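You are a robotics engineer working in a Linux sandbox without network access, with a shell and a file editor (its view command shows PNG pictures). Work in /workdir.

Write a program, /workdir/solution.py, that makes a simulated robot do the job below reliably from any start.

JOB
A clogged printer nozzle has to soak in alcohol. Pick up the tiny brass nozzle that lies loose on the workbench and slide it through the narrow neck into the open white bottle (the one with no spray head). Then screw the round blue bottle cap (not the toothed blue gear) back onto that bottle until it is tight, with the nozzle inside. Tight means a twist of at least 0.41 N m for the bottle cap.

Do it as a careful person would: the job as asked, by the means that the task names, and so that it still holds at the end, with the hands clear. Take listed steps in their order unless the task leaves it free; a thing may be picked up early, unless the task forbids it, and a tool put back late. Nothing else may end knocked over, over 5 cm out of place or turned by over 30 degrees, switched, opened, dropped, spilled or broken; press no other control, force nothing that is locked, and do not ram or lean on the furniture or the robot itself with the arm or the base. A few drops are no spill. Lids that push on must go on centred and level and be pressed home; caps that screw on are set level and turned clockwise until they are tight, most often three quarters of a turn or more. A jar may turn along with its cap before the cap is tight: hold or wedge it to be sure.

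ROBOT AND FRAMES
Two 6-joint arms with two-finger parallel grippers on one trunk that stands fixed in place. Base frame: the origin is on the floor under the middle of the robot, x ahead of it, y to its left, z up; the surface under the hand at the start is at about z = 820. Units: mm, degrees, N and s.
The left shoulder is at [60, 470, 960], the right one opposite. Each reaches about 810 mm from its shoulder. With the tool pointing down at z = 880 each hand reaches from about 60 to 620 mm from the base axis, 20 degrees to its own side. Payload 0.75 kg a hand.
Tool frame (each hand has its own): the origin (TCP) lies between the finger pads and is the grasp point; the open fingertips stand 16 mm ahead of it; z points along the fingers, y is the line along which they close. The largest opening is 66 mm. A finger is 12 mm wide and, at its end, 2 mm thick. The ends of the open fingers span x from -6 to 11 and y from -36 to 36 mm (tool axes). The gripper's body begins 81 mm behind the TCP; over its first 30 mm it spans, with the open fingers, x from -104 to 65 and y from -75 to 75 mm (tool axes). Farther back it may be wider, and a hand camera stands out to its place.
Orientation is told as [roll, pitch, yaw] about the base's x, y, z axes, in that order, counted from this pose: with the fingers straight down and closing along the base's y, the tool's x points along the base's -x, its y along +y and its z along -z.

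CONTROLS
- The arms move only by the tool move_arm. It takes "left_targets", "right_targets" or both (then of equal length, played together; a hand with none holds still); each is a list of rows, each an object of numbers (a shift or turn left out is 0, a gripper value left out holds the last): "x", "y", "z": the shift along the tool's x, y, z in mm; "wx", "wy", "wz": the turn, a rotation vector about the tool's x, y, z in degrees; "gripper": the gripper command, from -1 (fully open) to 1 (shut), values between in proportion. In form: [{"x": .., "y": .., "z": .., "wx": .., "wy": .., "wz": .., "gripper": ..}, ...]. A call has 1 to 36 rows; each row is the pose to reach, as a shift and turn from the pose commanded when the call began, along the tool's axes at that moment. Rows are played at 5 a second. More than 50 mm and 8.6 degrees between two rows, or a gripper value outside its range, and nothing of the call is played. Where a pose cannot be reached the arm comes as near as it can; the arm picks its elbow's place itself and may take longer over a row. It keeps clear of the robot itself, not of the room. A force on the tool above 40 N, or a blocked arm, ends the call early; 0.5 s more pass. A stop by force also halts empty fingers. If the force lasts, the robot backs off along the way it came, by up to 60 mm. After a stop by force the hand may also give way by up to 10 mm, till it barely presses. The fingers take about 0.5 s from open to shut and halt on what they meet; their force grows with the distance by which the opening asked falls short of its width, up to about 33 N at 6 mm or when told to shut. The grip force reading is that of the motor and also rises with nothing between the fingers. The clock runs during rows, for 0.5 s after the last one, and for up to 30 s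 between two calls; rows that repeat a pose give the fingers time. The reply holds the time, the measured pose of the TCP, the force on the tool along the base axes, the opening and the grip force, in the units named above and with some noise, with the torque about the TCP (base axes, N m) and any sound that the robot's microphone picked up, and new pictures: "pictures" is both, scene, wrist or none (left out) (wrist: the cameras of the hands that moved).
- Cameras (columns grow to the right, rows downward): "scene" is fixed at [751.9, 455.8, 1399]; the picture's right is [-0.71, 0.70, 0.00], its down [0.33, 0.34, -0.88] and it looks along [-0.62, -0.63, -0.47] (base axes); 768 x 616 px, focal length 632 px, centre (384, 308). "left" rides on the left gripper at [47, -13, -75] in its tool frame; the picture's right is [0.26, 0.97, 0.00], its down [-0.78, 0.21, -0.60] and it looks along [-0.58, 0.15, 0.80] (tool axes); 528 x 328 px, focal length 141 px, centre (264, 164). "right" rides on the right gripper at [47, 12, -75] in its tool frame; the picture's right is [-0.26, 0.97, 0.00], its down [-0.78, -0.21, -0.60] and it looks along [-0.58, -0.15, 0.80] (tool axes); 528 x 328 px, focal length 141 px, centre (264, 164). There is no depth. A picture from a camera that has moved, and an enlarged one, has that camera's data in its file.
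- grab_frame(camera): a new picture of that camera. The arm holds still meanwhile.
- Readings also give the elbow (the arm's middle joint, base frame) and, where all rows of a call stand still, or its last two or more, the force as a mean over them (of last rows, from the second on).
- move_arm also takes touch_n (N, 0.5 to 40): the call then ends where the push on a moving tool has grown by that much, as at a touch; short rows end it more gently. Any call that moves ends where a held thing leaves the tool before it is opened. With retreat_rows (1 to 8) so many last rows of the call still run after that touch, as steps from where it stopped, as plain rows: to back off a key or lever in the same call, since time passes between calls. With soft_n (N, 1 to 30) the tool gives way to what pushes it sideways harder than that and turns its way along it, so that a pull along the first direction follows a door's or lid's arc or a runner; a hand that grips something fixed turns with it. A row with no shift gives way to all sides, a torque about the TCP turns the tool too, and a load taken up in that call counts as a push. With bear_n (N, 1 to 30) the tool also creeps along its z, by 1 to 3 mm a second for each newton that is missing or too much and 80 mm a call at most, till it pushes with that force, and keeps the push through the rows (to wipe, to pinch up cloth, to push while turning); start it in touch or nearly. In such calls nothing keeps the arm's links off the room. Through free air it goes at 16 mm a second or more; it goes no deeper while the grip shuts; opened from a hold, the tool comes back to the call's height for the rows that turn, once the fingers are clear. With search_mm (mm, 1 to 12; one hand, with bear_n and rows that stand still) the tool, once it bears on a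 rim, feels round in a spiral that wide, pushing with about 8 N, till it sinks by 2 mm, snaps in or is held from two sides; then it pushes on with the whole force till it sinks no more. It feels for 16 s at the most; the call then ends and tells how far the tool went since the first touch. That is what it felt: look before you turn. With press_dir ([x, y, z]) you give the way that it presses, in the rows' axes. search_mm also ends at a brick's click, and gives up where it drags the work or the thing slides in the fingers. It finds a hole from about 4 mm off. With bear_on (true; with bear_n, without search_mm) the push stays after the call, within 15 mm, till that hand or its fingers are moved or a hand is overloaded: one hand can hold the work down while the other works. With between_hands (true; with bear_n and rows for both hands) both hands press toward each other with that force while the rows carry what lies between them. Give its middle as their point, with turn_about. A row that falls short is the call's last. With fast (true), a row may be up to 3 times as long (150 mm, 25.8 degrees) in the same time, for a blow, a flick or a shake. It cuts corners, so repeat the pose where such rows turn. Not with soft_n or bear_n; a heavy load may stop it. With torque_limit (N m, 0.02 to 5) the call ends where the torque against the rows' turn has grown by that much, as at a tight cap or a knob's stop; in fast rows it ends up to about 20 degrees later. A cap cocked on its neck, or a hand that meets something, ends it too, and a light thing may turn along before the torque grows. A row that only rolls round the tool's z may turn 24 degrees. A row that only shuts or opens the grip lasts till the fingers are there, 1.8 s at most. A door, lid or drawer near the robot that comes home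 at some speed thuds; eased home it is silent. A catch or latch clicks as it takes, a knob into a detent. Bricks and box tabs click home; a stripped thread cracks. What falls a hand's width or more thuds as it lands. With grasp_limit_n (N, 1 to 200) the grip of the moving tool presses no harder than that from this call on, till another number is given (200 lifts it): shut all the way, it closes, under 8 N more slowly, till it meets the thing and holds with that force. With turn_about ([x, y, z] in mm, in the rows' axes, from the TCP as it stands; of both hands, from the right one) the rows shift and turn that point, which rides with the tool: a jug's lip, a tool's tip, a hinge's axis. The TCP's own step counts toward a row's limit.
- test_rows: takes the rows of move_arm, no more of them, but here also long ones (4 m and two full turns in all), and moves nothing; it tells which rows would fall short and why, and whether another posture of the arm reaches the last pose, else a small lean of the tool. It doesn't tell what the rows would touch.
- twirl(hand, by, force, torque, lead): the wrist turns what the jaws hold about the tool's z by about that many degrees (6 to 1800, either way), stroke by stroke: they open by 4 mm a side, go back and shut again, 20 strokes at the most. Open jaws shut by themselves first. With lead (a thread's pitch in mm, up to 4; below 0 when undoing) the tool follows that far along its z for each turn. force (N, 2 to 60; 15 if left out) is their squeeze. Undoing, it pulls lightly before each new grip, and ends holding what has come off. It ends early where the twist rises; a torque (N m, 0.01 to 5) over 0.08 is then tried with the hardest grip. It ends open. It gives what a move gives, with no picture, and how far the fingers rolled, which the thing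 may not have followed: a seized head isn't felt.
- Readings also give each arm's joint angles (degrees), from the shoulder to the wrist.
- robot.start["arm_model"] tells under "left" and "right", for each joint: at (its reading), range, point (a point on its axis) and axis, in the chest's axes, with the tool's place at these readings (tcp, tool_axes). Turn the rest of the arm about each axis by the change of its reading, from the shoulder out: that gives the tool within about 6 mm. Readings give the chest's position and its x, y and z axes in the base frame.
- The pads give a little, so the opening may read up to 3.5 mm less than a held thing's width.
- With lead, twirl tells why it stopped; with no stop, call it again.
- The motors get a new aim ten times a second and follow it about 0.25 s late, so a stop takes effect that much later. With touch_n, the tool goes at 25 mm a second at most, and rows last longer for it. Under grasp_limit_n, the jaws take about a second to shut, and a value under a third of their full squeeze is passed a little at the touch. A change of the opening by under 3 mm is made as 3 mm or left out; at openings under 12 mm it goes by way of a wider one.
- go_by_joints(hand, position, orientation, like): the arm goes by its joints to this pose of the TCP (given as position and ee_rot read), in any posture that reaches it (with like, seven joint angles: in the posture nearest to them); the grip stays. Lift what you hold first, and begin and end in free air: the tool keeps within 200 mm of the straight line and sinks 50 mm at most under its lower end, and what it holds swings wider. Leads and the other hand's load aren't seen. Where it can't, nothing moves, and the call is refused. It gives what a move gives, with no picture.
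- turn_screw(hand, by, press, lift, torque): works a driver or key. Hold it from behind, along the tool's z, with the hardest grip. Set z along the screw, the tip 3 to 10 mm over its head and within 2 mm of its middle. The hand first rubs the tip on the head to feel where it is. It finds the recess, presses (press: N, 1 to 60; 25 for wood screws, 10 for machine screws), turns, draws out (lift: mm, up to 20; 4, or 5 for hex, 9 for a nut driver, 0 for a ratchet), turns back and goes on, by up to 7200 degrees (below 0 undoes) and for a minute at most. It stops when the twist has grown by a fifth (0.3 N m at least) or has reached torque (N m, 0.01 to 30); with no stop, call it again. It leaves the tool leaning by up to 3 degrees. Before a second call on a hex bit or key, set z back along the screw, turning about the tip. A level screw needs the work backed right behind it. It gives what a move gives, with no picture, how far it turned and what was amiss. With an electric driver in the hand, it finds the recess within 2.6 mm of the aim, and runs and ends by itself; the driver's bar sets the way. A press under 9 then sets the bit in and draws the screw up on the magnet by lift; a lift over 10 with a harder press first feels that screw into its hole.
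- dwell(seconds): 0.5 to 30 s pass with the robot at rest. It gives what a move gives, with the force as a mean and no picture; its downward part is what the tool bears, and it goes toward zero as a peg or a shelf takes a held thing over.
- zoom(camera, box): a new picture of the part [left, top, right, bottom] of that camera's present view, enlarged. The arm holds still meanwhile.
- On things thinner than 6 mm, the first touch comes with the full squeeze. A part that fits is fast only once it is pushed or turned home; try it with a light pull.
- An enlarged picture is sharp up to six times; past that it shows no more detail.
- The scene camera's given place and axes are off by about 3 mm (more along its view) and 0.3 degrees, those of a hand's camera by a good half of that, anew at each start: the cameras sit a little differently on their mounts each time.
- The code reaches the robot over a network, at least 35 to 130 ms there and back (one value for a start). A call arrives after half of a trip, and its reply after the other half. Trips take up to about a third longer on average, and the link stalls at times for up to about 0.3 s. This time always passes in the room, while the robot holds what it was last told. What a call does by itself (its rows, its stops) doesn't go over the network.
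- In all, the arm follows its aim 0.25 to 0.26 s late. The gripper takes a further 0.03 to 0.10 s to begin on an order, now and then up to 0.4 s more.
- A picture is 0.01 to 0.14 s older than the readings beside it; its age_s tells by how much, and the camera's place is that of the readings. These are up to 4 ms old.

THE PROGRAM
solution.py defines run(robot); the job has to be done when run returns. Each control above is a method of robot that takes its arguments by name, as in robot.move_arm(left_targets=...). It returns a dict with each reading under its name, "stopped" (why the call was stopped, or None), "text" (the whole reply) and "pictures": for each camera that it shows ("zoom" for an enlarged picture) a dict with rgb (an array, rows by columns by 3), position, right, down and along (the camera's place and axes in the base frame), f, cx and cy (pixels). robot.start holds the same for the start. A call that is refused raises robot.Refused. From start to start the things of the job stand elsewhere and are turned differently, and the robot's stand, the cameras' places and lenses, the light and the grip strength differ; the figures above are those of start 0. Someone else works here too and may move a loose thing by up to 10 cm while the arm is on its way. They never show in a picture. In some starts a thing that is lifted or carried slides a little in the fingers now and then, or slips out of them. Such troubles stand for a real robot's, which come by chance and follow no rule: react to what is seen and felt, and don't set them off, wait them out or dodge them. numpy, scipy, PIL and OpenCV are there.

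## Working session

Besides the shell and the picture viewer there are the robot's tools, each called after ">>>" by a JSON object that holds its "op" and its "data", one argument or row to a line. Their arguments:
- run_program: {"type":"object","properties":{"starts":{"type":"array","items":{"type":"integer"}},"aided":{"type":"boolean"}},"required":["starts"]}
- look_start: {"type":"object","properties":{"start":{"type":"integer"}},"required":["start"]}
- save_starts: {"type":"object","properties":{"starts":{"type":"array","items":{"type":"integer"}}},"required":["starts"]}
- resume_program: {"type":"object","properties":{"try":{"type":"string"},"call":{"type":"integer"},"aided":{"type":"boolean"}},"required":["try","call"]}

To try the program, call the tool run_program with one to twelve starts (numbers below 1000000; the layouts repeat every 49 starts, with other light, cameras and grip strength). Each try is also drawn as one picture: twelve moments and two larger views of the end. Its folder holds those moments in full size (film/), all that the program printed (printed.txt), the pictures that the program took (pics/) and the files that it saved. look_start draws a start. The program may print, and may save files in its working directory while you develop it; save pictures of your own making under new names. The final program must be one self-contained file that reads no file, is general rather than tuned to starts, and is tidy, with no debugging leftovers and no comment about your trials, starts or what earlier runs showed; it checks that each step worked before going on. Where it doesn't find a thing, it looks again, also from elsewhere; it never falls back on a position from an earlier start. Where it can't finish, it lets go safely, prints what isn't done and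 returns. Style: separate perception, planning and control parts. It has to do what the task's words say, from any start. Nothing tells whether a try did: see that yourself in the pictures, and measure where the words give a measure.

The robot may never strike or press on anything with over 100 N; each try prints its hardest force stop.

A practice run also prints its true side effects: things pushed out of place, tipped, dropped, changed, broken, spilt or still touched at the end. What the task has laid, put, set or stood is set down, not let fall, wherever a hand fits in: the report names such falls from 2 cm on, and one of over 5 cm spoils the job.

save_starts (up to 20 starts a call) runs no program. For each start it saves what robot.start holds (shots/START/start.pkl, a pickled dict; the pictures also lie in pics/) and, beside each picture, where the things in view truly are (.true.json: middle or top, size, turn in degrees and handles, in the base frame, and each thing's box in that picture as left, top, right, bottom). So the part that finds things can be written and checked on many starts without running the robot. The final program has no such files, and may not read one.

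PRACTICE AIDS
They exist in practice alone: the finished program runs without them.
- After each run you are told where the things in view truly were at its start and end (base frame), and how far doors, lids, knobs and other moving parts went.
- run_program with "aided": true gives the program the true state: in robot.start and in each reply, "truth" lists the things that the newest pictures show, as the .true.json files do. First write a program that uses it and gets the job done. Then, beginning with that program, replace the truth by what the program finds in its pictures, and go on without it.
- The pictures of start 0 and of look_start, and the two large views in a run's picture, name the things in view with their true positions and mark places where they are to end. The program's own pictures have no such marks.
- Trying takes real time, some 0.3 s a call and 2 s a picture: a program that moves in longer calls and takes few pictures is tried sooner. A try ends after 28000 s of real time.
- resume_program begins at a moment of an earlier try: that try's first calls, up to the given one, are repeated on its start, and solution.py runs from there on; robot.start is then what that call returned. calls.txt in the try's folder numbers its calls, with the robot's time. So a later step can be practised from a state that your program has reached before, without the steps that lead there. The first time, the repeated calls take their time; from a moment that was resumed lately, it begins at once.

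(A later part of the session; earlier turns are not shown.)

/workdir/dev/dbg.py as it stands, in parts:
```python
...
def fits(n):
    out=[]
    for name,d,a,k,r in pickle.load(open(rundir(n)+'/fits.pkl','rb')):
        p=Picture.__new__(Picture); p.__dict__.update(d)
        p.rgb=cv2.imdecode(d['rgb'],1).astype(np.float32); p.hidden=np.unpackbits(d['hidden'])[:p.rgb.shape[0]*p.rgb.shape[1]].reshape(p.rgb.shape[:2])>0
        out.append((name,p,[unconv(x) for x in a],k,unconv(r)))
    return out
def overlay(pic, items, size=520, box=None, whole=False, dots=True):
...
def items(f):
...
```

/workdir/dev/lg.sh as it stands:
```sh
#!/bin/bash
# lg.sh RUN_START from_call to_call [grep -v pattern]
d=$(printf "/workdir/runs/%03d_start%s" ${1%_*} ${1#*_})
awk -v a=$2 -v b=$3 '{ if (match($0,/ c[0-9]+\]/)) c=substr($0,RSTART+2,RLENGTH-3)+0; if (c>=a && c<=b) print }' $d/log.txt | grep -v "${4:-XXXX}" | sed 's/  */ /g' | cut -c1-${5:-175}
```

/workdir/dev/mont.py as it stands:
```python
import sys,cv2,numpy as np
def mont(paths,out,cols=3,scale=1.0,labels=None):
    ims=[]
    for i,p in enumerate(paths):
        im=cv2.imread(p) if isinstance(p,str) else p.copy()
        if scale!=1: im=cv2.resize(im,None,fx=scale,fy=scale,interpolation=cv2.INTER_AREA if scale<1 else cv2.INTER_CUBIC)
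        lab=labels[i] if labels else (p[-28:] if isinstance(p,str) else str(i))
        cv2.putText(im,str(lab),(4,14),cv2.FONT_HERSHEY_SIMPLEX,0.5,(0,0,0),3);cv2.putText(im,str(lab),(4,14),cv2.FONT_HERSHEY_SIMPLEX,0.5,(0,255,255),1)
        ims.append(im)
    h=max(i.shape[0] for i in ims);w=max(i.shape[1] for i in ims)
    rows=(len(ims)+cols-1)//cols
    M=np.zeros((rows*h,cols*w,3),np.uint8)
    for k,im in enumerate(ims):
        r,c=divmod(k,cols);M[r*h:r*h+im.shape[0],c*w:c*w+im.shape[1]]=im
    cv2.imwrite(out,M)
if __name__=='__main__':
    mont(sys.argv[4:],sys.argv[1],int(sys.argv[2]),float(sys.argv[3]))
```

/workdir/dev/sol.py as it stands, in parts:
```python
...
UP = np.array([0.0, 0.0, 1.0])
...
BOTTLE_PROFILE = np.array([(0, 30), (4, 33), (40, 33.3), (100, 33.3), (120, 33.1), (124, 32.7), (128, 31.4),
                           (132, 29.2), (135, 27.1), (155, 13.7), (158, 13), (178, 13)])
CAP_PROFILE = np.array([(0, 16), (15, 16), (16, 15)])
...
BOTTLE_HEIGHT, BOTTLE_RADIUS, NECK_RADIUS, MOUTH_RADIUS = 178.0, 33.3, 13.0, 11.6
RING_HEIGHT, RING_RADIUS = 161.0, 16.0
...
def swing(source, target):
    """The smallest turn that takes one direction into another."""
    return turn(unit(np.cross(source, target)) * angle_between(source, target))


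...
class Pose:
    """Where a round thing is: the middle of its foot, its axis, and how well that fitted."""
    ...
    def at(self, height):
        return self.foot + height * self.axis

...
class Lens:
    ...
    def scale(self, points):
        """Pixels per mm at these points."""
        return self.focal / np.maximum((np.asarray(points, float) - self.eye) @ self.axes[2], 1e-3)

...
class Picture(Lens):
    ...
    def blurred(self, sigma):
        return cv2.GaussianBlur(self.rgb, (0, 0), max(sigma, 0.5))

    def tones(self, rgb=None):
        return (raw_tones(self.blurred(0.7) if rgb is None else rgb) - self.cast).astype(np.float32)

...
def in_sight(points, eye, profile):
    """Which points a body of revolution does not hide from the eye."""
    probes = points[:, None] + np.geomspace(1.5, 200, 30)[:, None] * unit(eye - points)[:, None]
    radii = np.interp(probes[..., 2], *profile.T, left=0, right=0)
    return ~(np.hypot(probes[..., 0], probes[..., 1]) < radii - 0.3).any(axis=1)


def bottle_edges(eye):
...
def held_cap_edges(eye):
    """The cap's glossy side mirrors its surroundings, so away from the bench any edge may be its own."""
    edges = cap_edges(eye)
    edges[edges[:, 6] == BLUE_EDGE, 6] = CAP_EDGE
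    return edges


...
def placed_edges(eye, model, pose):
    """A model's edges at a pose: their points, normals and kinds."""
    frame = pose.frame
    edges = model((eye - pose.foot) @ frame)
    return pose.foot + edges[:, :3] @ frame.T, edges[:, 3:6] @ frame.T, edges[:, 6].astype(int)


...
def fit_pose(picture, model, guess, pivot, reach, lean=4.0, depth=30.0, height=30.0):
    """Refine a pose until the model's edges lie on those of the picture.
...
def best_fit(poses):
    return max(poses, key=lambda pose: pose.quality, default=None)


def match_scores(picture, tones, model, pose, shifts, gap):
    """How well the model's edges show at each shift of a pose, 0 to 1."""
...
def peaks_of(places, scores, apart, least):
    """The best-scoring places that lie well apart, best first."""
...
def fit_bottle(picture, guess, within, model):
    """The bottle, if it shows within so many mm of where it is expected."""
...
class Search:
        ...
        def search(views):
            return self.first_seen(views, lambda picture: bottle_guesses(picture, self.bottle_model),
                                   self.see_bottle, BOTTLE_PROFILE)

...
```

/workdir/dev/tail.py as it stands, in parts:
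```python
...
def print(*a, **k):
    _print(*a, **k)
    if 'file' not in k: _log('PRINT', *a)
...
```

>>> {"op": "run_program", "data": {
  "starts": [11,8,10,13,14,16,18,19],
  "aided": true
}}

```text
start 11: the program ran to its end; ended at 414 s after 327 calls; force stops 0; side effects: none; picture: runs/024_start11/film.png
truly, at the start (base frame, mm): brass nozzle middle [352.0, 106.0, 830.0], turned 164.0 degrees; alcohol bottle middle [411.0, 22.0, 909.0], turned -167.0 degrees; lamp head middle [544.0, -560.0, 977.0], turned to -0.0 degrees (shut 0.0, open 60.0); lamp neck middle [549.0, -680.0, 986.0], turned to -0.1 degrees (shut 0.0, open 50.0); spray bottle trigger middle [593.0, 100.0, 1000.0], turned to -0.0 degrees (shut 0.0, open 20.0); test cube middle [428.0, 270.0, 830.0], turned -90.0 degrees; bottle cap middle [360.0, -70.0, 828.0], turned -90.0 degrees; alcohol spray bottle middle [600.0, 70.0, 932.0], turned -76.0 degrees
truly, at the end (base frame, mm): alcohol bottle middle [408.0, 20.0, 909.0], turned -166.0 degrees; lamp head middle [544.0, -560.0, 977.0], turned to -0.0 degrees (shut 0.0, open 60.0); test cube middle [428.0, 270.0, 830.0], turned -90.0 degrees; sanding block middle [560.0, 295.0, 835.0], turned 22.0 degrees; printed panel middle [575.0, 425.0, 830.0], turned -97.0 degrees; lamp neck middle [549.0, -680.0, 986.0], turned to -0.1 degrees (shut 0.0, open 50.0); caliper slider middle [539.0, 531.0, 830.0], slid to -0.0 (shut 0.0, open 130.0); bottle cap middle [408.0, 20.0, 994.0], turned 109.0 degrees; spray bottle trigger middle [593.0, 100.0, 1000.0], turned to -0.0 degrees (shut 0.0, open 20.0); lamp plug middle [658.0, -325.0, 867.0], turned -90.0 degrees; digital caliper middle [604.0, 524.0, 823.0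], turned 0.0 degrees; filament curl middle [530.0, 610.0, 827.0], turned 150.0 degrees; sponge middle [585.0, 185.0, 836.0]; printer plug middle [658.0, -210.0, 867.0], turned -90.0 degrees
truly, parts that move: lamp head turns from 0 (shut) to 60 (open) degrees: -0 at the start, -0 to -0 on the way, -0 at the end; lamp neck turns from 0 (shut) to 50 (open) degrees: -0.1 at the start, -0.1 to -0.1 on the way, -0.1 at the end; spray bottle trigger turns from 0 (shut) to 20 (open) degrees: -0 at the start, -0 to -0 on the way, -0 at the end; caliper slider slides from 0 (shut) to 130 (open) mm: -0 at the start, -0 to -0 on the way, -0 at the end
The nozzle is in the bottle, and the cap is on tight.

start 8: the program ran to its end; ended at 350 s after 284 calls; force stops 0; side effects: none; picture: runs/024_start8/film.png
truly, at the start (base frame, mm): brass nozzle middle [491.0, 161.0, 830.0], turned -16.0 degrees; alcohol bottle middle [455.0, 98.0, 909.0], turned 169.0 degrees; lamp head middle [544.0, -560.0, 977.0], turned to -0.0 degrees (shut 0.0, open 60.0); spray bottle trigger middle [593.0, 100.0, 1000.0], turned to -0.0 degrees (shut 0.0, open 20.0); lamp neck middle [549.0, -680.0, 986.0], turned to -0.1 degrees (shut 0.0, open 50.0); test cube middle [473.0, 270.0, 830.0], turned -90.0 degrees; alcohol spray bottle middle [600.0, 70.0, 932.0], turned -76.0 degrees; bottle cap middle [360.0, -70.0, 828.0], turned -90.0 degrees
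truly, at the end (base frame, mm): alcohol bottle middle [455.0, 102.0, 909.0], turned 178.0 degrees; lamp head middle [544.0, -560.0, 977.0], turned to -0.0 degrees (shut 0.0, open 60.0); bottle cap middle [455.0, 102.0, 994.0], turned -83.0 degrees; test cube middle [473.0, 270.0, 830.0], turned -90.0 degrees; sanding block middle [560.0, 295.0, 835.0], turned 22.0 degrees; lamp neck middle [549.0, -680.0, 986.0], turned to -0.1 degrees (shut 0.0, open 50.0); spray bottle trigger middle [593.0, 100.0, 1000.0], turned to -0.0 degrees (shut 0.0, open 20.0); lamp plug middle [658.0, -325.0, 867.0], turned -90.0 degrees; sponge middle [585.0, 185.0, 836.0]; printer plug middle [658.0, -210.0, 867.0], turned -90.0 degrees
truly, parts that move: lamp head turns from 0 (shut) to 60 (open) degrees: -0 at the start, -0 to -0 on the way, -0 at the end; spray bottle trigger turns from 0 (shut) to 20 (open) degrees: -0 at the start, -0 to -0 on the way, -0 at the end; lamp neck turns from 0 (shut) to 50 (open) degrees: -0.1 at the start, -0.1 to -0.1 on the way, -0.1 at the end; caliper slider slides from 0 (shut) to 130 (open) mm: -0 at the start, -0 to -0 on the way, -0 at the end
The nozzle is in the bottle, and the cap is on tight.

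start 10: the program ran to its end; ended at 365 s after 316 calls; force stops 0; side effects: none; picture: runs/024_start10/film.png
truly, at the start (base frame, mm): brass nozzle middle [481.0, 119.0, 830.0], turned -92.0 degrees; alcohol bottle middle [516.0, -1.0, 909.0], turned 157.0 degrees; lamp head middle [594.0, -560.0, 977.0], turned to -0.0 degrees (shut 0.0, open 60.0); lamp neck middle [599.0, -680.0, 986.0], turned to -0.1 degrees (shut 0.0, open 50.0); spray bottle trigger middle [643.0, 100.0, 1000.0], turned to -0.0 degrees (shut 0.0, open 20.0); bottle cap middle [410.0, -70.0, 828.0], turned -90.0 degrees
truly, at the end (base frame, mm): alcohol bottle middle [515.0, -3.0, 909.0], turned 158.0 degrees; lamp head middle [594.0, -560.0, 977.0], turned to -0.0 degrees (shut 0.0, open 60.0); test cube middle [517.0, 270.0, 830.0], turned -90.0 degrees; sanding block middle [610.0, 295.0, 835.0], turned 22.0 degrees; lamp neck middle [599.0, -680.0, 986.0], turned to -0.1 degrees (shut 0.0, open 50.0); caliper slider middle [589.0, 531.0, 830.0], slid to -0.0 (shut 0.0, open 130.0); spray bottle trigger middle [643.0, 100.0, 1000.0], turned to -0.0 degrees (shut 0.0, open 20.0); bottle cap middle [515.0, -3.0, 994.0], turned 163.0 degrees; lamp plug middle [708.0, -325.0, 867.0], turned -90.0 degrees
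truly, parts that move: lamp head turns from 0 (shut) to 60 (open) degrees: -0 at the start, -0 to -0 on the way, -0 at the end; lamp neck turns from 0 (shut) to 50 (open) degrees: -0.1 at the start, -0.1 to -0.1 on the way, -0.1 at the end; spray bottle trigger turns from 0 (shut) to 20 (open) degrees: -0 at the start, -0 to -0 on the way, -0 at the end; caliper slider slides from 0 (shut) to 130 (open) mm: -0 at the start, -0 to -0 on the way, -0 at the end
The nozzle is in the bottle, and the cap is on tight.

start 13: the program ran to its end; ended at 271 s after 207 calls; force stops 0; side effects: none; picture: runs/024_start13/film.png
truly, at the start (base frame, mm): brass nozzle middle [332.0, 293.0, 830.0], turned -42.0 degrees; alcohol bottle middle [364.0, 153.0, 909.0], turned -173.0 degrees; lamp head middle [544.0, -610.0, 977.0], turned to -0.0 degrees (shut 0.0, open 60.0); test cube middle [380.0, 363.0, 830.0], turned -90.0 degrees; lamp neck middle [549.0, -730.0, 986.0], turned to -0.1 degrees (shut 0.0, open 50.0); spray bottle trigger middle [593.0, 50.0, 1000.0], turned to -0.0 degrees (shut 0.0, open 20.0)
truly, at the end (base frame, mm): alcohol bottle middle [363.0, 151.0, 909.0], turned -174.0 degrees; bottle cap middle [363.0, 151.0, 994.0], turned -167.0 degrees; test cube middle [380.0, 363.0, 830.0], turned -90.0 degrees; lamp head middle [544.0, -610.0, 977.0], turned to -0.0 degrees (shut 0.0, open 60.0); caliper slider middle [539.0, 481.0, 830.0], slid to -0.0 (shut 0.0, open 130.0); printed panel middle [575.0, 375.0, 830.0], turned -97.0 degrees; sanding block middle [560.0, 245.0, 835.0], turned 22.0 degrees; filament curl middle [530.0, 560.0, 827.0], turned 150.0 degrees; lamp plug middle [658.0, -375.0, 867.0], turned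 -90.0 degrees; digital caliper middle [604.0, 474.0, 823.0], turned 0.0 degrees; printer plug middle [658.0, -260.0, 867.0], turned -90.0 degrees; lamp neck middle [549.0, -730.0, 986.0], turned to -0.1 degrees (shut 0.0, open 50.0); spray bottle trigger middle [593.0, 50.0, 1000.0], turned to -0.0 degrees (shut 0.0, open 20.0); filament curl middle [645.0, 300.0, 827.0], turned -90.0 degrees
truly, parts that move: lamp head turns from 0 (shut) to 60 (open) degrees: -0 at the start, -0 to -0 on the way, -0 at the end; lamp neck turns from 0 (shut) to 50 (open) degrees: -0.1 at the start, -0.1 to -0.1 on the way, -0.1 at the end; spray bottle trigger turns from 0 (shut) to 20 (open) degrees: -0 at the start, -0 to -0 on the way, -0 at the end; caliper slider slides from 0 (shut) to 130 (open) mm: -0 at the start, -0 to -0 on the way, -0 at the end
The nozzle is in the bottle, and the cap is on tight.

start 14: the program ran to its end; ended at 259 s after 207 calls; force stops 0; side effects: none; picture: runs/024_start14/film.png
truly, at the start (base frame, mm): brass nozzle middle [399.0, 60.0, 830.0], turned -75.0 degrees; alcohol bottle middle [421.0, -64.0, 909.0], turned 124.0 degrees; bottle cap middle [360.0, -170.0, 828.0], turned -90.0 degrees; filament curl middle [530.0, 510.0, 827.0], turned 150.0 degrees; spray bottle trigger middle [593.0, 0.0, 1000.0], turned to -0.0 degrees (shut 0.0, open 20.0); caliper slider middle [539.0, 431.0, 830.0], slid to -0.0 (shut 0.0, open 130.0); digital caliper middle [604.0, 423.0, 823.0], turned 0.0 degrees; printed panel middle [575.0, 325.0, 830.0], turned -97.0 degrees
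truly, at the end (base frame, mm): alcohol bottle middle [419.0, -64.0, 909.0], turned 122.0 degrees; bottle cap middle [419.0, -64.0, 994.0], turned -76.0 degrees; caliper slider middle [539.0, 431.0, 830.0], slid to -0.0 (shut 0.0, open 130.0); lamp head middle [544.0, -660.0, 977.0], turned to -0.0 degrees (shut 0.0, open 60.0); filament curl middle [530.0, 510.0, 827.0], turned 150.0 degrees; printed panel middle [575.0, 325.0, 830.0], turned -97.0 degrees; test cube middle [457.0, 170.0, 830.0], turned -90.0 degrees; digital caliper middle [604.0, 423.0, 823.0], turned 0.0 degrees; lamp plug middle [658.0, -425.0, 867.0], turned -90.0 degrees; printer plug middle [658.0, -310.0, 867.0], turned -90.0 degrees; sanding block middle [560.0, 195.0, 835.0], turned 22.0 degrees; dryer plug middle [658.0, -195.0, 867.0], turned -90.0 degrees; paint brush middle [600.0, 580.0, 828.0], turned -14.0 degrees
truly, parts that move: spray bottle trigger turns from 0 (shut) to 20 (open) degrees: -0 at the start, -0 to -0 on the way, -0 at the end; caliper slider slides from 0 (shut) to 130 (open) mm: -0 at the start, -0 to -0 on the way, -0 at the end; lamp head turns from 0 (shut) to 60 (open) degrees: -0 at the start, -0 to -0 on the way, -0 at the end
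The nozzle is in the bottle, and the cap is on tight.

start 16: the program ran to its end; ended at 679 s after 530 calls; force stops 0; side effects: none; picture: runs/024_start16/film.png
truly, at the start (base frame, mm): brass nozzle middle [267.0, 93.0, 830.0], turned 6.0 degrees; alcohol bottle middle [430.0, 72.0, 909.0], turned 19.0 degrees; lamp head middle [544.0, -560.0, 977.0], turned to -0.0 degrees (shut 0.0, open 60.0); spray bottle trigger middle [593.0, 100.0, 1000.0], turned to -0.0 degrees (shut 0.0, open 20.0); lamp neck middle [549.0, -680.0, 986.0], turned to -0.1 degrees (shut 0.0, open 50.0); test cube middle [328.0, 270.0, 830.0], turned -90.0 degrees; alcohol spray bottle middle [600.0, 70.0, 932.0], turned -76.0 degrees; bottle cap middle [360.0, -70.0, 828.0], turned -90.0 degrees
truly, at the end (base frame, mm): alcohol bottle middle [438.0, 26.0, 909.0], turned 22.0 degrees; lamp head middle [544.0, -560.0, 977.0], turned to -0.0 degrees (shut 0.0, open 60.0); test cube middle [328.0, 270.0, 830.0], turned -90.0 degrees; sanding block middle [560.0, 295.0, 835.0], turned 22.0 degrees; lamp neck middle [549.0, -680.0, 986.0], turned to -0.1 degrees (shut 0.0, open 50.0); bottle cap middle [438.0, 26.0, 994.0], turned 109.0 degrees; spray bottle trigger middle [593.0, 100.0, 1000.0], turned to -0.0 degrees (shut 0.0, open 20.0); lamp plug middle [658.0, -325.0, 867.0], turned -90.0 degrees; sponge middle [585.0, 185.0, 836.0]; printer plug middle [658.0, -210.0, 867.0], turned -90.0 degrees
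truly, parts that move: lamp head turns from 0 (shut) to 60 (open) degrees: -0 at the start, -0 to -0 on the way, -0 at the end; spray bottle trigger turns from 0 (shut) to 20 (open) degrees: -0 at the start, -0 to -0 on the way, -0 at the end; lamp neck turns from 0 (shut) to 50 (open) degrees: -0.1 at the start, -0.1 to -0.1 on the way, -0.1 at the end; caliper slider slides from 0 (shut) to 130 (open) mm: -0 at the start, -0 to -0 on the way, -0 at the end; lamp switch turns from -12 (shut) to 12 (open) degrees: -12 at the start, -12 to -12 on the way, -12 at the end
Setback: the cap does not show level and fully down on the neck.
Setback: the bottle is not where it was.
Setback: the bottle is not where it was.
Setback: the bottle is not where it was.
Setback: the bottle is not where it was.
Setback: the bottle is not where it was.
Not done: the cap is not on tight.
Setback: what the left hand was heading for is not where it was.
Setback: the bottle is not where it was.
Setback: what the left hand was heading for is not where it was.
Setback: what the left hand was heading for is not where it was.

start 18: the program ran to its end; ended at 240 s after 189 calls; force stops 0; side effects: none; picture: runs/024_start18/film.png
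truly, at the start (base frame, mm): brass nozzle middle [473.0, 333.0, 830.0], turned 162.0 degrees; alcohol bottle middle [356.0, 73.0, 909.0], turned 89.0 degrees; lamp head middle [544.0, -610.0, 977.0], turned to -0.0 degrees (shut 0.0, open 60.0); spray bottle trigger middle [593.0, 50.0, 1000.0], turned to -0.0 degrees (shut 0.0, open 20.0); test cube middle [380.0, 372.0, 830.0], turned -90.0 degrees; sanding block middle [560.0, 245.0, 835.0], turned 22.0 degrees
truly, at the end (base frame, mm): alcohol bottle middle [359.0, 74.0, 909.0], turned 86.0 degrees; test cube middle [380.0, 372.0, 830.0], turned -90.0 degrees; bottle cap middle [359.0, 74.0, 994.0], turned -165.0 degrees; lamp head middle [544.0, -610.0, 977.0], turned to -0.0 degrees (shut 0.0, open 60.0); printed panel middle [575.0, 375.0, 830.0], turned -97.0 degrees; sanding block middle [560.0, 245.0, 835.0], turned 22.0 degrees; lamp plug middle [658.0, -375.0, 867.0], turned -90.0 degrees; printer plug middle [658.0, -260.0, 867.0], turned -90.0 degrees; spray bottle trigger middle [593.0, 50.0, 1000.0], turned to -0.0 degrees (shut 0.0, open 20.0); lamp neck middle [549.0, -730.0, 986.0], turned to -0.1 degrees (shut 0.0, open 50.0)
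truly, parts that move: lamp head turns from 0 (shut) to 60 (open) degrees: -0 at the start, -0 to -0 on the way, -0 at the end; spray bottle trigger turns from 0 (shut) to 20 (open) degrees: -0 at the start, -0 to -0 on the way, -0 at the end; caliper slider slides from 0 (shut) to 130 (open) mm: -0 at the start, -0 to -0 on the way, -0 at the end; lamp neck turns from 0 (shut) to 50 (open) degrees: -0.1 at the start, -0.1 to -0.1 on the way, -0.1 at the end
The nozzle is in the bottle, and the cap is on tight.

start 19: the program ran to its end; ended at 378 s after 312 calls; force stops 0; side effects: none; picture: runs/024_start19/film.png
truly, at the start (base frame, mm): brass nozzle middle [387.0, 159.0, 830.0], turned 5.0 degrees; alcohol bottle middle [527.0, -26.0, 909.0], turned -72.0 degrees; test cube middle [369.0, 220.0, 830.0], turned -90.0 degrees; lamp head middle [644.0, -610.0, 977.0], turned to -0.0 degrees (shut 0.0, open 60.0)
truly, at the end (base frame, mm): alcohol bottle middle [528.0, -30.0, 909.0], turned -70.0 degrees; test cube middle [369.0, 220.0, 830.0], turned -90.0 degrees; lamp head middle [644.0, -610.0, 977.0], turned to -0.0 degrees (shut 0.0, open 60.0); bottle cap middle [528.0, -30.0, 994.0], turned -122.0 degrees
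truly, parts that move: lamp head turns from 0 (shut) to 60 (open) degrees: -0 at the start, -0 to -0 on the way, -0 at the end; spray bottle trigger turns from 0 (shut) to 20 (open) degrees: -0 at the start, -0 to -0 on the way, -0 at the end; caliper slider slides from 0 (shut) to 130 (open) mm: -0 at the start, -0 to -0 on the way, -0 at the end
The nozzle is in the bottle, and the cap is on tight.
```

```bash
cd /workdir/dev && grep -n "> tighten" ../runs/024_start16/log.txt; c=$(grep "> tighten" ../runs/024_start16/log.txt | head -1 | sed 's/.* c\([0-9]*\)\].*/\1/'); ./lg.sh 24_16 $((c+12)) $((c+60)) "TRUE" 170 | head -60
```

```text
258:[196.0 c177]    > tighten
[220.7 c190] grip r 50.0 -> 50.4 force 0.1
[222.9 c191] move r to [ 326. -85.1 1043.5] err [ 0.1 -0.8 1. ] rot 0.3 w 50.4 q [ 52. 19. 68. 9. 89. 156.]
[224.1 c192] grip r 50.0 -> 50.4 force 0.1
[225.3 c193] move r to [ 326.3 -85.8 1054.9] err [-0.4 -0.9 1.1] rot 0.1 w 50.4 q [ 52. 19. 66. 9. 91. 156.]
[239.2 c197] move r to [ 321.9 -75.6 1047.5] err [ 0.8 0.7 -0.8] rot 0.3 w 50.4 q [ 56. 24. 59. 0. 97. -150.]
[239.2 c198] = fit_bottle #81 hand None
[239.2 c199] = fit_bottle #82 hand Pose([311.3 -59.7 819.7] [ 1.3 -6.8 56.9] q0.77) moved [-7.5 -4.8 -1.5]
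[242.8 c200] move r to [ 314.8 -82.5 1026.7] err [ 0.4 0.2 -0.2] rot 0.1 w 50.4 q [ 55. 18. 73. 5. 85. -152.]
[242.8 c201] = fit_bottle #83 hand Pose([302.7 -63.3 824.5] [ 5.2 -6.1 56.7] q0.72) moved [ 2.8 -1.4 4.4]
[246.5 c203] move r to [ 318.8 -83.7 1013.8] err [-0. -0.4 0.2] rot 0.2 w 50.4 q [ 53. 20. 72. 8. 87. -154.]
[246.5 c204] = fit_bottle #84 hand Pose([302.5 -63.5 826. ] [ 5.9 -6.3 56.6] q0.69) moved [ 1.9 -0.8 1.2]
[249.6 c206] move r to [ 320.9 -84.5 1015.2] err [-0. 0.8 0.5] rot 0.1 w 50.4 q [ 52. 20. 71. 9. 87. -154.]
[249.6 c207] = fit_bottle #85 hand Pose([302.4 -63.1 826.5] [ 6. -6.3 56.6] q0.69) moved [0.1 0.4 0.6]
[251.6 c208] grip r 0 -> 30.2 force 31.2
[253.0 c209] move r to [ 321.7 -84.1 1012.1] err [0.2 0.1 4. ] rot 0.4 w 30.2 q [ 52. 20. 71. 9. 87. -155.]
[255.0 c210] roll 20.0 at -135 twist 0.06 Tool([ 321.8 -83.1 1016. ] z[ -5.5 6.9 -56.6]) w 30.2 LM -0.07 
[258.2 c211] roll 20.0 at -117 twist 0.61 Tool([ 321.3 -82.9 1015.8] z[ -5.3 7.1 -56.6]) w 30.2 LM -0.51 
[259.6 c212] roll 5.0 at -113 twist 0.76 Tool([ 321.3 -82.8 1015.6] z[ -5.2 7.1 -56.6]) w 30.2 LM -0.64 
[259.6 c212] > release
[262.1 c214] grip r 50.0 -> 50.4 force 0.1
[264.3 c215] move r to [ 321. -83. 1045.7] err [ 0.3 -0.9 -0.6] rot 0.3 w 50.4 q [ 52. 20. 66. 8. 91. -112.]
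[264.3 c215] > check_seat
[264.3 c216] = fit_bottle #86 scene None
[264.3 c217] = fit_bottle #87 hand None
[264.3 c217] !! check_seat the cap does not show level and fully down on the neck
[264.3 c217] !! screw_cap_on the cap does not show level and fully down on the neck
[264.3 c217] PRINT Setback: the cap does not show level and fully down on the neck.
[264.3 c217] > step_back
[264.3 c217] > release
[267.5 c218] move r to [ 321.3 -83.9 1055.1] err [ 0.4 -0.9 -1.3] rot 0.2 w 50.4 q [ 52. 20. 65. 8. 93. -112.]
[274.1 c221] move r to [ 336. -380.4 1125. ] err [ 0.3 1.4 -0.9] rot 0.4 w 50.4 q [ 18. -15. 94. 0. 96. -0.]
[274.1 c221] > leave
[274.1 c221] > set_down
[275.3 c222] move l to [ 315.5 -104.7 923.4] err [ 0.1 -0.5 1.6] rot 0.2 w 60.8 q [ 67. 36. 100. 3. -40. -7.]
[278.0 c224] grip l 66.0 -> 66.1 force 0.0
[278.0 c225] = fit_bottle #88 hand Pose([319.8 -92.5 816.8] [-3.5 -3.5 57.1] q0.62) moved [ 0.1 -0.4 -0.3]
[279.9 c226] grip l 66.0 -> 66.1 force 0.0
[283.9 c227] move l to [ 315.8 -105.4 1015. ] err [-0.9 -0.2 -4.2] rot 0.6 w 66.1 q [ 67. 26. 99. 4. -27. -8.]
[285.5 c228] move l to [ 289.7 -51.6 1010.8] err [ 0.7 0.1 -0.1] rot 0.3 w 66.1 q [ 67. 17. 114. 3. -33. -7.]
[287.5 c229] move l to [ 290.4 -51.5 1097. ] err [-0.2 1.1 0.4] rot 0.4 w 66.1 q [ 67. 8. 107. 4. -18. -8.]
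[292.9 c232] move l to [ 336. 380.4 1125. ] err [ 0.2 -1.9 -0.6] rot 0.8 w 66.1 q [ 18. -15. 94. 0. 96. -1.]
[292.9 c232] > screw_cap_on
[292.9 c232] > find_bottle
[292.9 c233] = fit_bottle #89 scene None
[292.9 c235] = fit_bottle #90 scene None
[292.9 c236] = fit_bottle #91 scene None
[292.9 c237] = fit_bottle #92 scene None
```

```bash
cd /workdir/dev && grep "plan_capping\|= plan \|> carry\|slid True" ../runs/024_start16/log.txt | cut -c1-150; python dbg.py 24_16 81,82,85,86,87,89 380 w
```

```text
[  0.0 c4]      = plan (0.13, R[z[  9.4 -17.2 -53.8] x[-25.9  47.2 -19.6]])
[  0.0 c4]      = plan (1.59, R[z[  6.6  18.5 -53.8] x[-18.  -50.7 -19.6]])
[  6.4 c6]        = plan (0.13, R[z[  9.4 -17.2 -53.8] x[-25.9  47.2 -19.6]])
[ 57.0 c54]      = plan (0.09, R[z[  0.    0.  -57.3] x[-52.4 -23.3   0. ]])
[ 57.0 c54]        = plan (0.09, R[z[  0.    0.  -57.3] x[-52.4 -23.3   0. ]])
[ 91.0 c86]    = plan_capping_place (3.15, [325. -75. 820.])
[115.5 c106]    > carry [-103.6 -152.5    0. ]
[122.5 c113]        slid True Pose([126.6   8.3   0.1] [-57.1  -3.9  -3.2] q0.78)
[132.0 c120]    > carry [ -91.8 -139.2    0. ]
[292.9 c241]    = plan_capping_place (0.03, [323.5 -77.9 820. ])
[314.9 c259]    = plan_capping_place (0.03, [323.5 -77.9 820. ])
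[334.6 c273]    = plan_capping_place (0.01, [325.5 -82.  820. ])
[400.4 c326]    = plan_capping_place (0.01, [325.5 -82.  820. ])
[417.4 c340]    = plan_capping_place (0.01, [325.5 -82.  820. ])
[635.2 c501]    > carry [104.1 109.1   0. ]
```

View /workdir/dev/m1.png

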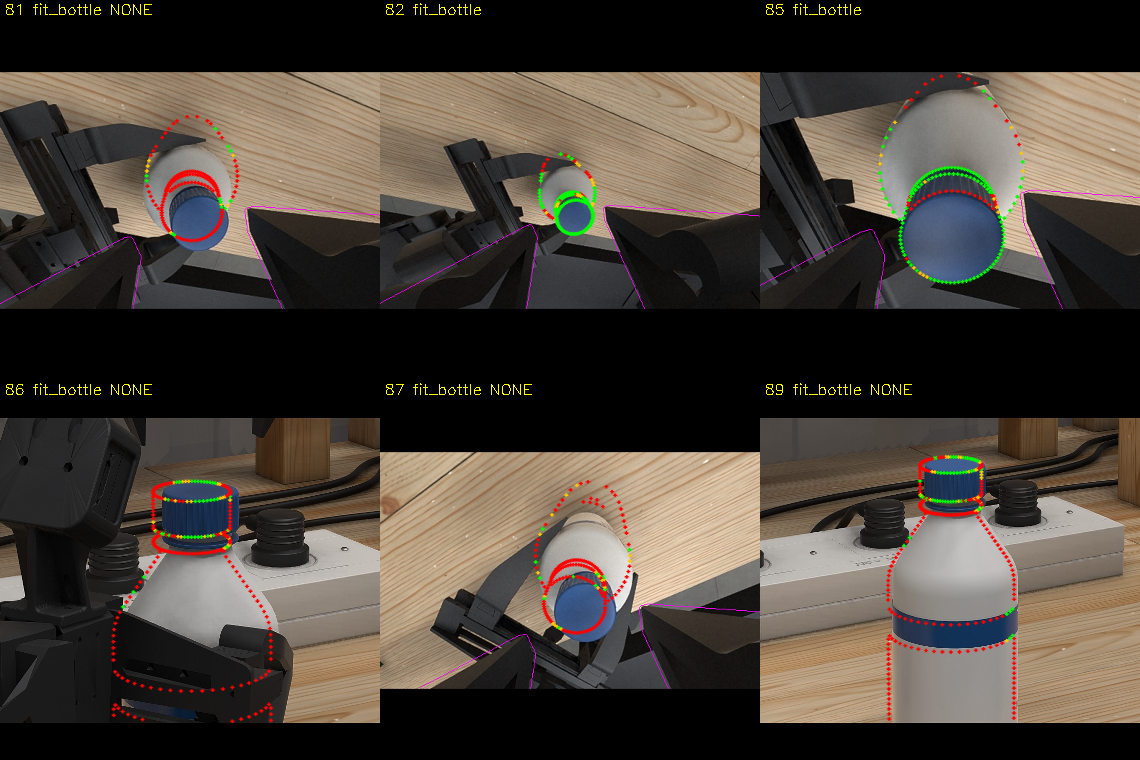

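```bash
cd /workdir/dev && cat > t1.py <<'E'
from dbg import *
F=fits('24_16'); ims=[]
for i in (81,86,87,89):
    name,p,(guess,within,model),k,r=F[i]
    sight = swing(UP, guess.at(RING_HEIGHT) - p.eye)
    sideways, gap = np.linspace(-within, within, 21), max(1.5, within / 12 * float(p.scale(guess.at(150))))
    shifts = np.stack(np.meshgrid(sideways, sideways, sideways[::4]), -1).reshape(-1, 3) @ sight.T
    scores = match_scores(p, p.tones(p.blurred(0.5 * gap)), model, guess, shifts, gap)
    starts = [Pose(foot, guess.axis) for foot in islice(peaks_of(guess.foot + shifts, scores, 8, 0.12), 3)]
    fs=[fit_pose(p, model, s, RING_HEIGHT, 4.0) for s in starts]
    print(i,within,scores.max(),[(s.foot-guess.foot,f.quality) for s,f in zip(starts,fs)])
    b=best_fit(fs) or guess
    ims.append(overlay(p,[(model,b)],520))
    pts,nm,kinds=placed_edges(p.eye,model,b); print('  kinds',np.bincount(kinds))
mont(ims,'m1.png',2)
E
python t1.py; ls ../runs/024_start16/*.png
```

```text
81 25.0 0.542162637835188 [(array([-16.78,  -5.47, -20.34]), 0.3114754098360656), (array([-11.23,  -1.84,  -1.3 ]), 0.23626373626373626), (array([-15.43,  -0.2 , -10.57]), 0.22404371584699453)]
  kinds [43 78 44  0 18]
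86 20.0 0.5963263399384853 [(array([-11.25,   3.23,   3.87]), 0.42366412213740456), (array([-4.53, -0.57,  1.78]), 0.4198473282442748), (array([ 2.19, -4.37, -0.31]), 0.4068441064638783)]
  kinds [104  92 112   0  27]
87 20.0 0.5723562273400236 [(array([-10.98,   3.33,   0.59]), 0.2561576354679803), (array([-13.46,   3.76,  -7.26]), 0.30952380952380953), (array([-10.27,   0.69,   8.37]), 0.32160804020100503)]
  kinds [58 80 42  0 20]
89 15.0 0.8464230304552551 [(array([ 6.67, -6.14, -1.8 ]), 0.4684385382059801), (array([-3.4 , -0.42,  1.33]), 0.4684385382059801), (array([-13.47,   5.3 ,   4.45]), 0.46511627906976744)]
  kinds [104  92 110   0  27]
../runs/024_start16/clutter241.png
../runs/024_start16/clutter259.png
../runs/024_start16/clutter273.png
../runs/024_start16/clutter326.png
../runs/024_start16/clutter340.png
../runs/024_start16/clutter86.png
../runs/024_start16/film.png
```

View /workdir/dev/m1.png

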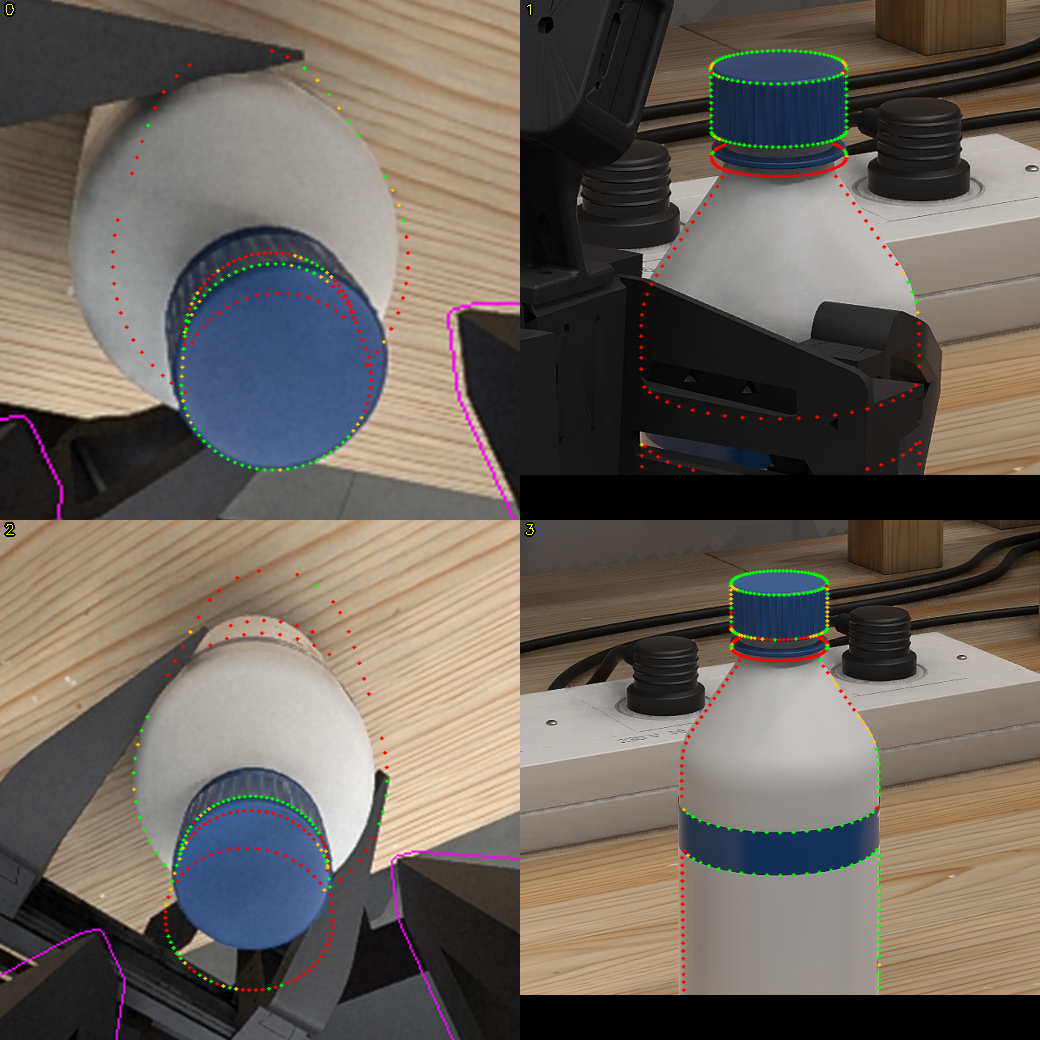

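```bash
cd /workdir/dev && cat > st.py <<'E'
from dbg import *
import re,collections
runs=sorted(d for d in glob.glob('/workdir/runs/0*') if int(d.split('/')[-1][:3])>=int(sys.argv[1]) and glob.glob(d+'/fits.pkl'))
Q=collections.defaultdict(list)
for d in runs:
    stack={}; capped=False; turned=0; tw=[]; seats=0; t0=None
    for l in open(d+'/log.txt'):
        m=re.match(r'\[ *([\d.]+) c(\d+)\]( *)(.*)',l)
        if not m: continue
        depth,txt=len(m[3]),m[4]
        if txt.startswith('> '):
            stack={k:v for k,v in stack.items() if k<depth}; stack[depth]=txt.split()[1]
            if 'tighten' in txt: capped=True
        ctx=[v for k,v in sorted(stack.items()) if k<depth]
        if txt.startswith('= fit_'):
            w=txt.split(); q=re.search(r'q([\d.]+)',txt)
            Q[(w[1],w[3],'capped' if capped else '',ctx[-1] if ctx else '')].append((float(q[1]) if q else 0,d.split('/')[-1][1:].replace('start',''),w[2]))
        if txt.startswith('roll'): w=txt.split(); turned+=float(w[1]); tw.append(float(w[5]))
    print(d.split('/')[-1],'turned',turned,tw[-4:],'run %.2f'%np.median(tw or [0]),re.findall(r'cap_depth #\d+ (\w+ [\w.]+)',open(d+'/log.txt').read()),'regrips',open(d+'/log.txt').read().count('> grip_on_neck'),'slid',open(d+'/log.txt').read().count('slid True'))
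for k,v in sorted(Q.items()):
    q=np.array([x[0] for x in v]); ok=q[q>0]
    print(k,len(q),'none',(q==0).sum(),'q',np.percentile(ok,[0,10,50]).round(2) if len(ok) else '', [x[1]+x[2] for x in v if x[0]==0][:4] if 'find' not in k[3] else '')
E
python st.py 22
```

```text
022_start0 turned 0 [] run 0.00 [] regrips 0 slid 0
022_start1 turned 265.0 [0.08, 0.08, 0.57, 0.63] run 0.08 ['hand 10.44'] regrips 0 slid 0
022_start11 turned 0 [] run 0.00 [] regrips 0 slid 0
022_start12 turned 260.0 [0.05, 0.07, 0.1, 0.63] run 0.09 ['scene 10.87'] regrips 1 slid 0
022_start17 turned 260.0 [0.05, 0.09, 0.08, 0.65] run 0.09 ['scene 12.28'] regrips 0 slid 0
022_start3 turned 265.0 [0.08, 0.08, 0.54, 0.67] run 0.08 ['hand 10.34'] regrips 0 slid 0
023_start0 turned 265.0 [0.07, 0.06, 0.54, 0.67] run 0.08 ['scene 10.80'] regrips 0 slid 3
023_start11 turned 0 [] run 0.00 [] regrips 0 slid 0
023_start2 turned 265.0 [0.07, 0.06, 0.58, 0.66] run 0.08 ['hand 10.79'] regrips 0 slid 0
023_start4 turned 270.0 [0.08, 0.62, 0.5, 0.63] run 0.08 ['scene 10.77'] regrips 0 slid 0
023_start5 turned 265.0 [0.04, 0.07, 0.62, 0.7] run 0.07 ['hand 10.42'] regrips 0 slid 0
023_start7 turned 260.0 [0.06, 0.11, 0.09, 0.66] run 0.09 ['scene 12.34'] regrips 0 slid 3
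024_start10 turned 265.0 [0.08, 0.08, 0.61, 0.73] run 0.08 ['hand 10.56'] regrips 0 slid 2
024_start11 turned 265.0 [0.05, 0.11, 0.62, 0.73] run 0.10 ['scene 12.43'] regrips 1 slid 0
024_start13 turned 275.0 [0.59, 0.48, 0.59, 0.74] run 0.07 ['hand 10.59'] regrips 0 slid 0
024_start14 turned 265.0 [0.13, 0.1, 0.63, 0.71] run 0.08 ['hand 10.26'] regrips 0 slid 0
024_start16 turned 265.0 [0.15, 0.06, 0.61, 0.76] run 0.15 [] regrips 1 slid 1
024_start18 turned 265.0 [0.04, 0.07, 0.6, 0.79] run 0.06 ['scene 10.72'] regrips 0 slid 0
024_start19 turned 265.0 [0.05, 0.05, 0.62, 0.73] run 0.08 ['hand 10.61'] regrips 0 slid 3
024_start8 turned 270.0 [0.09, 0.61, 0.51, 0.81] run 0.08 ['hand 10.09'] regrips 0 slid 3
('fit_bottle', 'hand', '', 'carry') 174 none 10 q [0.68 0.74 0.79] ['23_0#36', '23_0#40', '23_0#44', '23_7#13']
('fit_bottle', 'hand', '', 'confirm_bottle') 7 none 0 q [0.86 0.87 0.88] []
('fit_bottle', 'hand', '', 'find_cap') 11 none 8 q [0.84 0.86 0.92] 
('fit_bottle', 'hand', '', 'find_nozzle') 1 none 0 q [0.51 0.51 0.51] 
('fit_bottle', 'hand', '', 'grip') 52 none 0 q [0.59 0.75 0.81] []
('fit_bottle', 'hand', '', 'seat') 294 none 0 q [0.76 0.86 0.91] []
('fit_bottle', 'hand', '', 'set_down') 35 none 0 q [0.68 0.73 0.8 ] []
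('fit_bottle', 'hand', '', 'slide_into_bottle') 63 none 0 q [0.71 0.77 0.86] []
('fit_bottle', 'hand', '', 'take') 137 none 0 q [0.68 0.76 0.84] []
('fit_bottle', 'hand', 'capped', 'carry') 128 none 4 q [0.54 0.6  0.65] ['24_10#138', '24_19#97', '24_19#101', '24_19#105']
('fit_bottle', 'hand', 'capped', 'check_seat') 10 none 1 q [0.7  0.71 0.74] ['24_16#87']
('fit_bottle', 'hand', 'capped', 'confirm_bottle') 20 none 16 q [0.67 0.67 0.68] ['24_16#95', '24_16#96', '24_16#103', '24_16#104']
('fit_bottle', 'hand', 'capped', 'find_bottle') 43 none 37 q [0.56 0.58 0.71] 
('fit_bottle', 'hand', 'capped', 'grip') 5 none 0 q [0.61 0.61 0.64] []
('fit_bottle', 'hand', 'capped', 'grip_on_neck') 16 none 1 q [0.64 0.65 0.69] ['24_16#81']
('fit_bottle', 'hand', 'capped', 'set_down') 22 none 0 q [0.57 0.6  0.63] []
('fit_bottle', 'hand', 'capped', 'take') 20 none 12 q [0.51 0.52 0.53] ['24_16#167', '24_16#168', '24_16#196', '24_16#198']
('fit_bottle', 'scene', '', 'confirm_bottle') 96 none 7 q [0.64 0.74 0.88] ['22_0#2', '22_0#7', '22_0#12', '22_0#17']
('fit_bottle', 'scene', '', 'find_bottle') 60 none 0 q [0.73 0.74 0.88] 
('fit_bottle', 'scene', 'capped', 'check_seat') 17 none 10 q [0.51 0.51 0.52] ['22_1#50', '22_3#93', '23_2#48', '23_5#53']
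('fit_bottle', 'scene', 'capped', 'confirm_bottle') 10 none 10 q  ['24_16#94', '24_16#102', '24_16#108', '24_16#137']
('fit_bottle', 'scene', 'capped', 'find_bottle') 48 none 44 q [0.5 0.5 0.5] 
('fit_cap', 'hand', '', 'approach') 9 none 1 q [0.71 0.79 0.85] ['24_10#27']
('fit_cap', 'hand', '', 'find_cap') 21 none 10 q [0.75 0.9  0.91] 
('fit_cap', 'hand', '', 'pick') 131 none 22 q [0.71 0.77 0.89] ['22_12#30', '22_17#26', '23_0#20', '23_0#22']
('fit_cap', 'scene', '', 'find_cap') 38 none 24 q [0.64 0.68 0.78] 
('fit_held_cap', 'hand', '', 'pick') 8 none 0 q [0.94 0.94 0.97] []
('fit_held_cap', 'hand', '', 'seat') 141 none 0 q [0.72 0.82 0.89] []
('fit_held_nozzle', 'hand', '', 'pick') 8 none 0 q [0.71 0.71 0.8 ] []
('fit_held_nozzle', 'hand', '', 'slide_into_bottle') 16 none 0 q [0.46 0.57 0.73] []
('fit_nozzle', 'hand', '', 'approach') 8 none 0 q [0.64 0.65 0.75] []
('fit_nozzle', 'hand', '', 'find_nozzle') 1 none 0 q [0.52 0.52 0.52] 
('fit_nozzle', 'hand', '', 'pick') 120 none 12 q [0.36 0.67 0.82] ['22_0#4', '22_0#9', '22_0#14', '22_0#19']
('fit_nozzle', 'hand', '', 'put_nozzle_in') 5 none 5 q  ['23_0#14', '23_11#13', '24_10#20', '24_10#21']
('fit_nozzle', 'scene', '', 'find_nozzle') 33 none 2 q [0.42 0.43 0.66] 
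('fit_nozzle', 'scene', '', 'put_nozzle_in') 13 none 13 q  ['22_12#18', '22_12#19', '22_3#33', '23_5#13']
```

```bash
cd /workdir/dev && cat > t1.py <<'E'
from dbg import *
def capped(depth):
    def model(eye):
        seat = (BOTTLE_HEIGHT - depth) * UP
        body, cap = bottle_edges(eye), held_cap_edges(eye - seat)
        body = body[(body[:, 2] < seat[2]) & in_sight(body[:, :3] - seat, eye - seat, CAP_PROFILE)]
        cap[:, :3] += seat
        return np.vstack([body, cap[in_sight(cap[:, :3], eye, BOTTLE_PROFILE)]])
    return model
ims=[]
for run,idx in (('24_16',(82,85,86,88,89,167)),('24_19',(90,97,103)),('22_1',(50,51)),('23_2',(48,49))):
    F=fits(run)
    for i in idx:
        name,p,a,k,r=F[i]
        if name!='fit_bottle': continue
        res=[fit_bottle(p,a[0],a[1],capped(d)) for d in (10,11,12,12.5,13)]
        print(run,i,a[1],a[2].__name__,[0 if x is None else round(x.quality,2) for x in res])
        if len(ims)<9 and (run,i) in (('24_16',88),('24_16',89),('24_16',167),('24_19',103),('22_1',50),('22_1',51)): ims.append(overlay(p,[(capped(12),res[2] or a[0])],440))
mont(ims,'m1.png',3)
E
python t1.py
```

```text
24_16 82 47.0 capped_bottle_edges [0.76, 0.78, 0.79, 0.76, 0.74]
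24_16 85 4.0 capped_bottle_edges [0.6, 0.69, 0.75, 0.73, 0.68]
24_16 86 20.0 capped_bottle_edges [0, 0, 0.61, 0.69, 0.61]
24_16 88 4.0 capped_bottle_edges [0.59, 0.66, 0.67, 0.63, 0.61]
24_16 89 15.0 capped_bottle_edges [0, 0.54, 0.81, 0.83, 0.72]
24_16 167 25.0 capped_bottle_edges [0, 0, 0, 0, 0]
24_19 90 4.0 bottle_edges [0.72, 0.7, 0.7, 0.71, 0.72]
24_19 97 4.0 capped_bottle_edges [0, 0, 0, 0, 0]
24_19 103 4.0 capped_bottle_edges [0.59, 0.7, 0.7, 0.67, 0.62]
22_1 50 20.0 capped_bottle_edges [0, 0.52, 0.67, 0.68, 0.55]
22_1 51 20.0 capped_bottle_edges [0.74, 0.78, 0.83, 0.81, 0.84]
23_2 48 20.0 capped_bottle_edges [0, 0, 0.65, 0.69, 0.58]
23_2 49 20.0 capped_bottle_edges [0.75, 0.74, 0.77, 0.81, 0.8]
```

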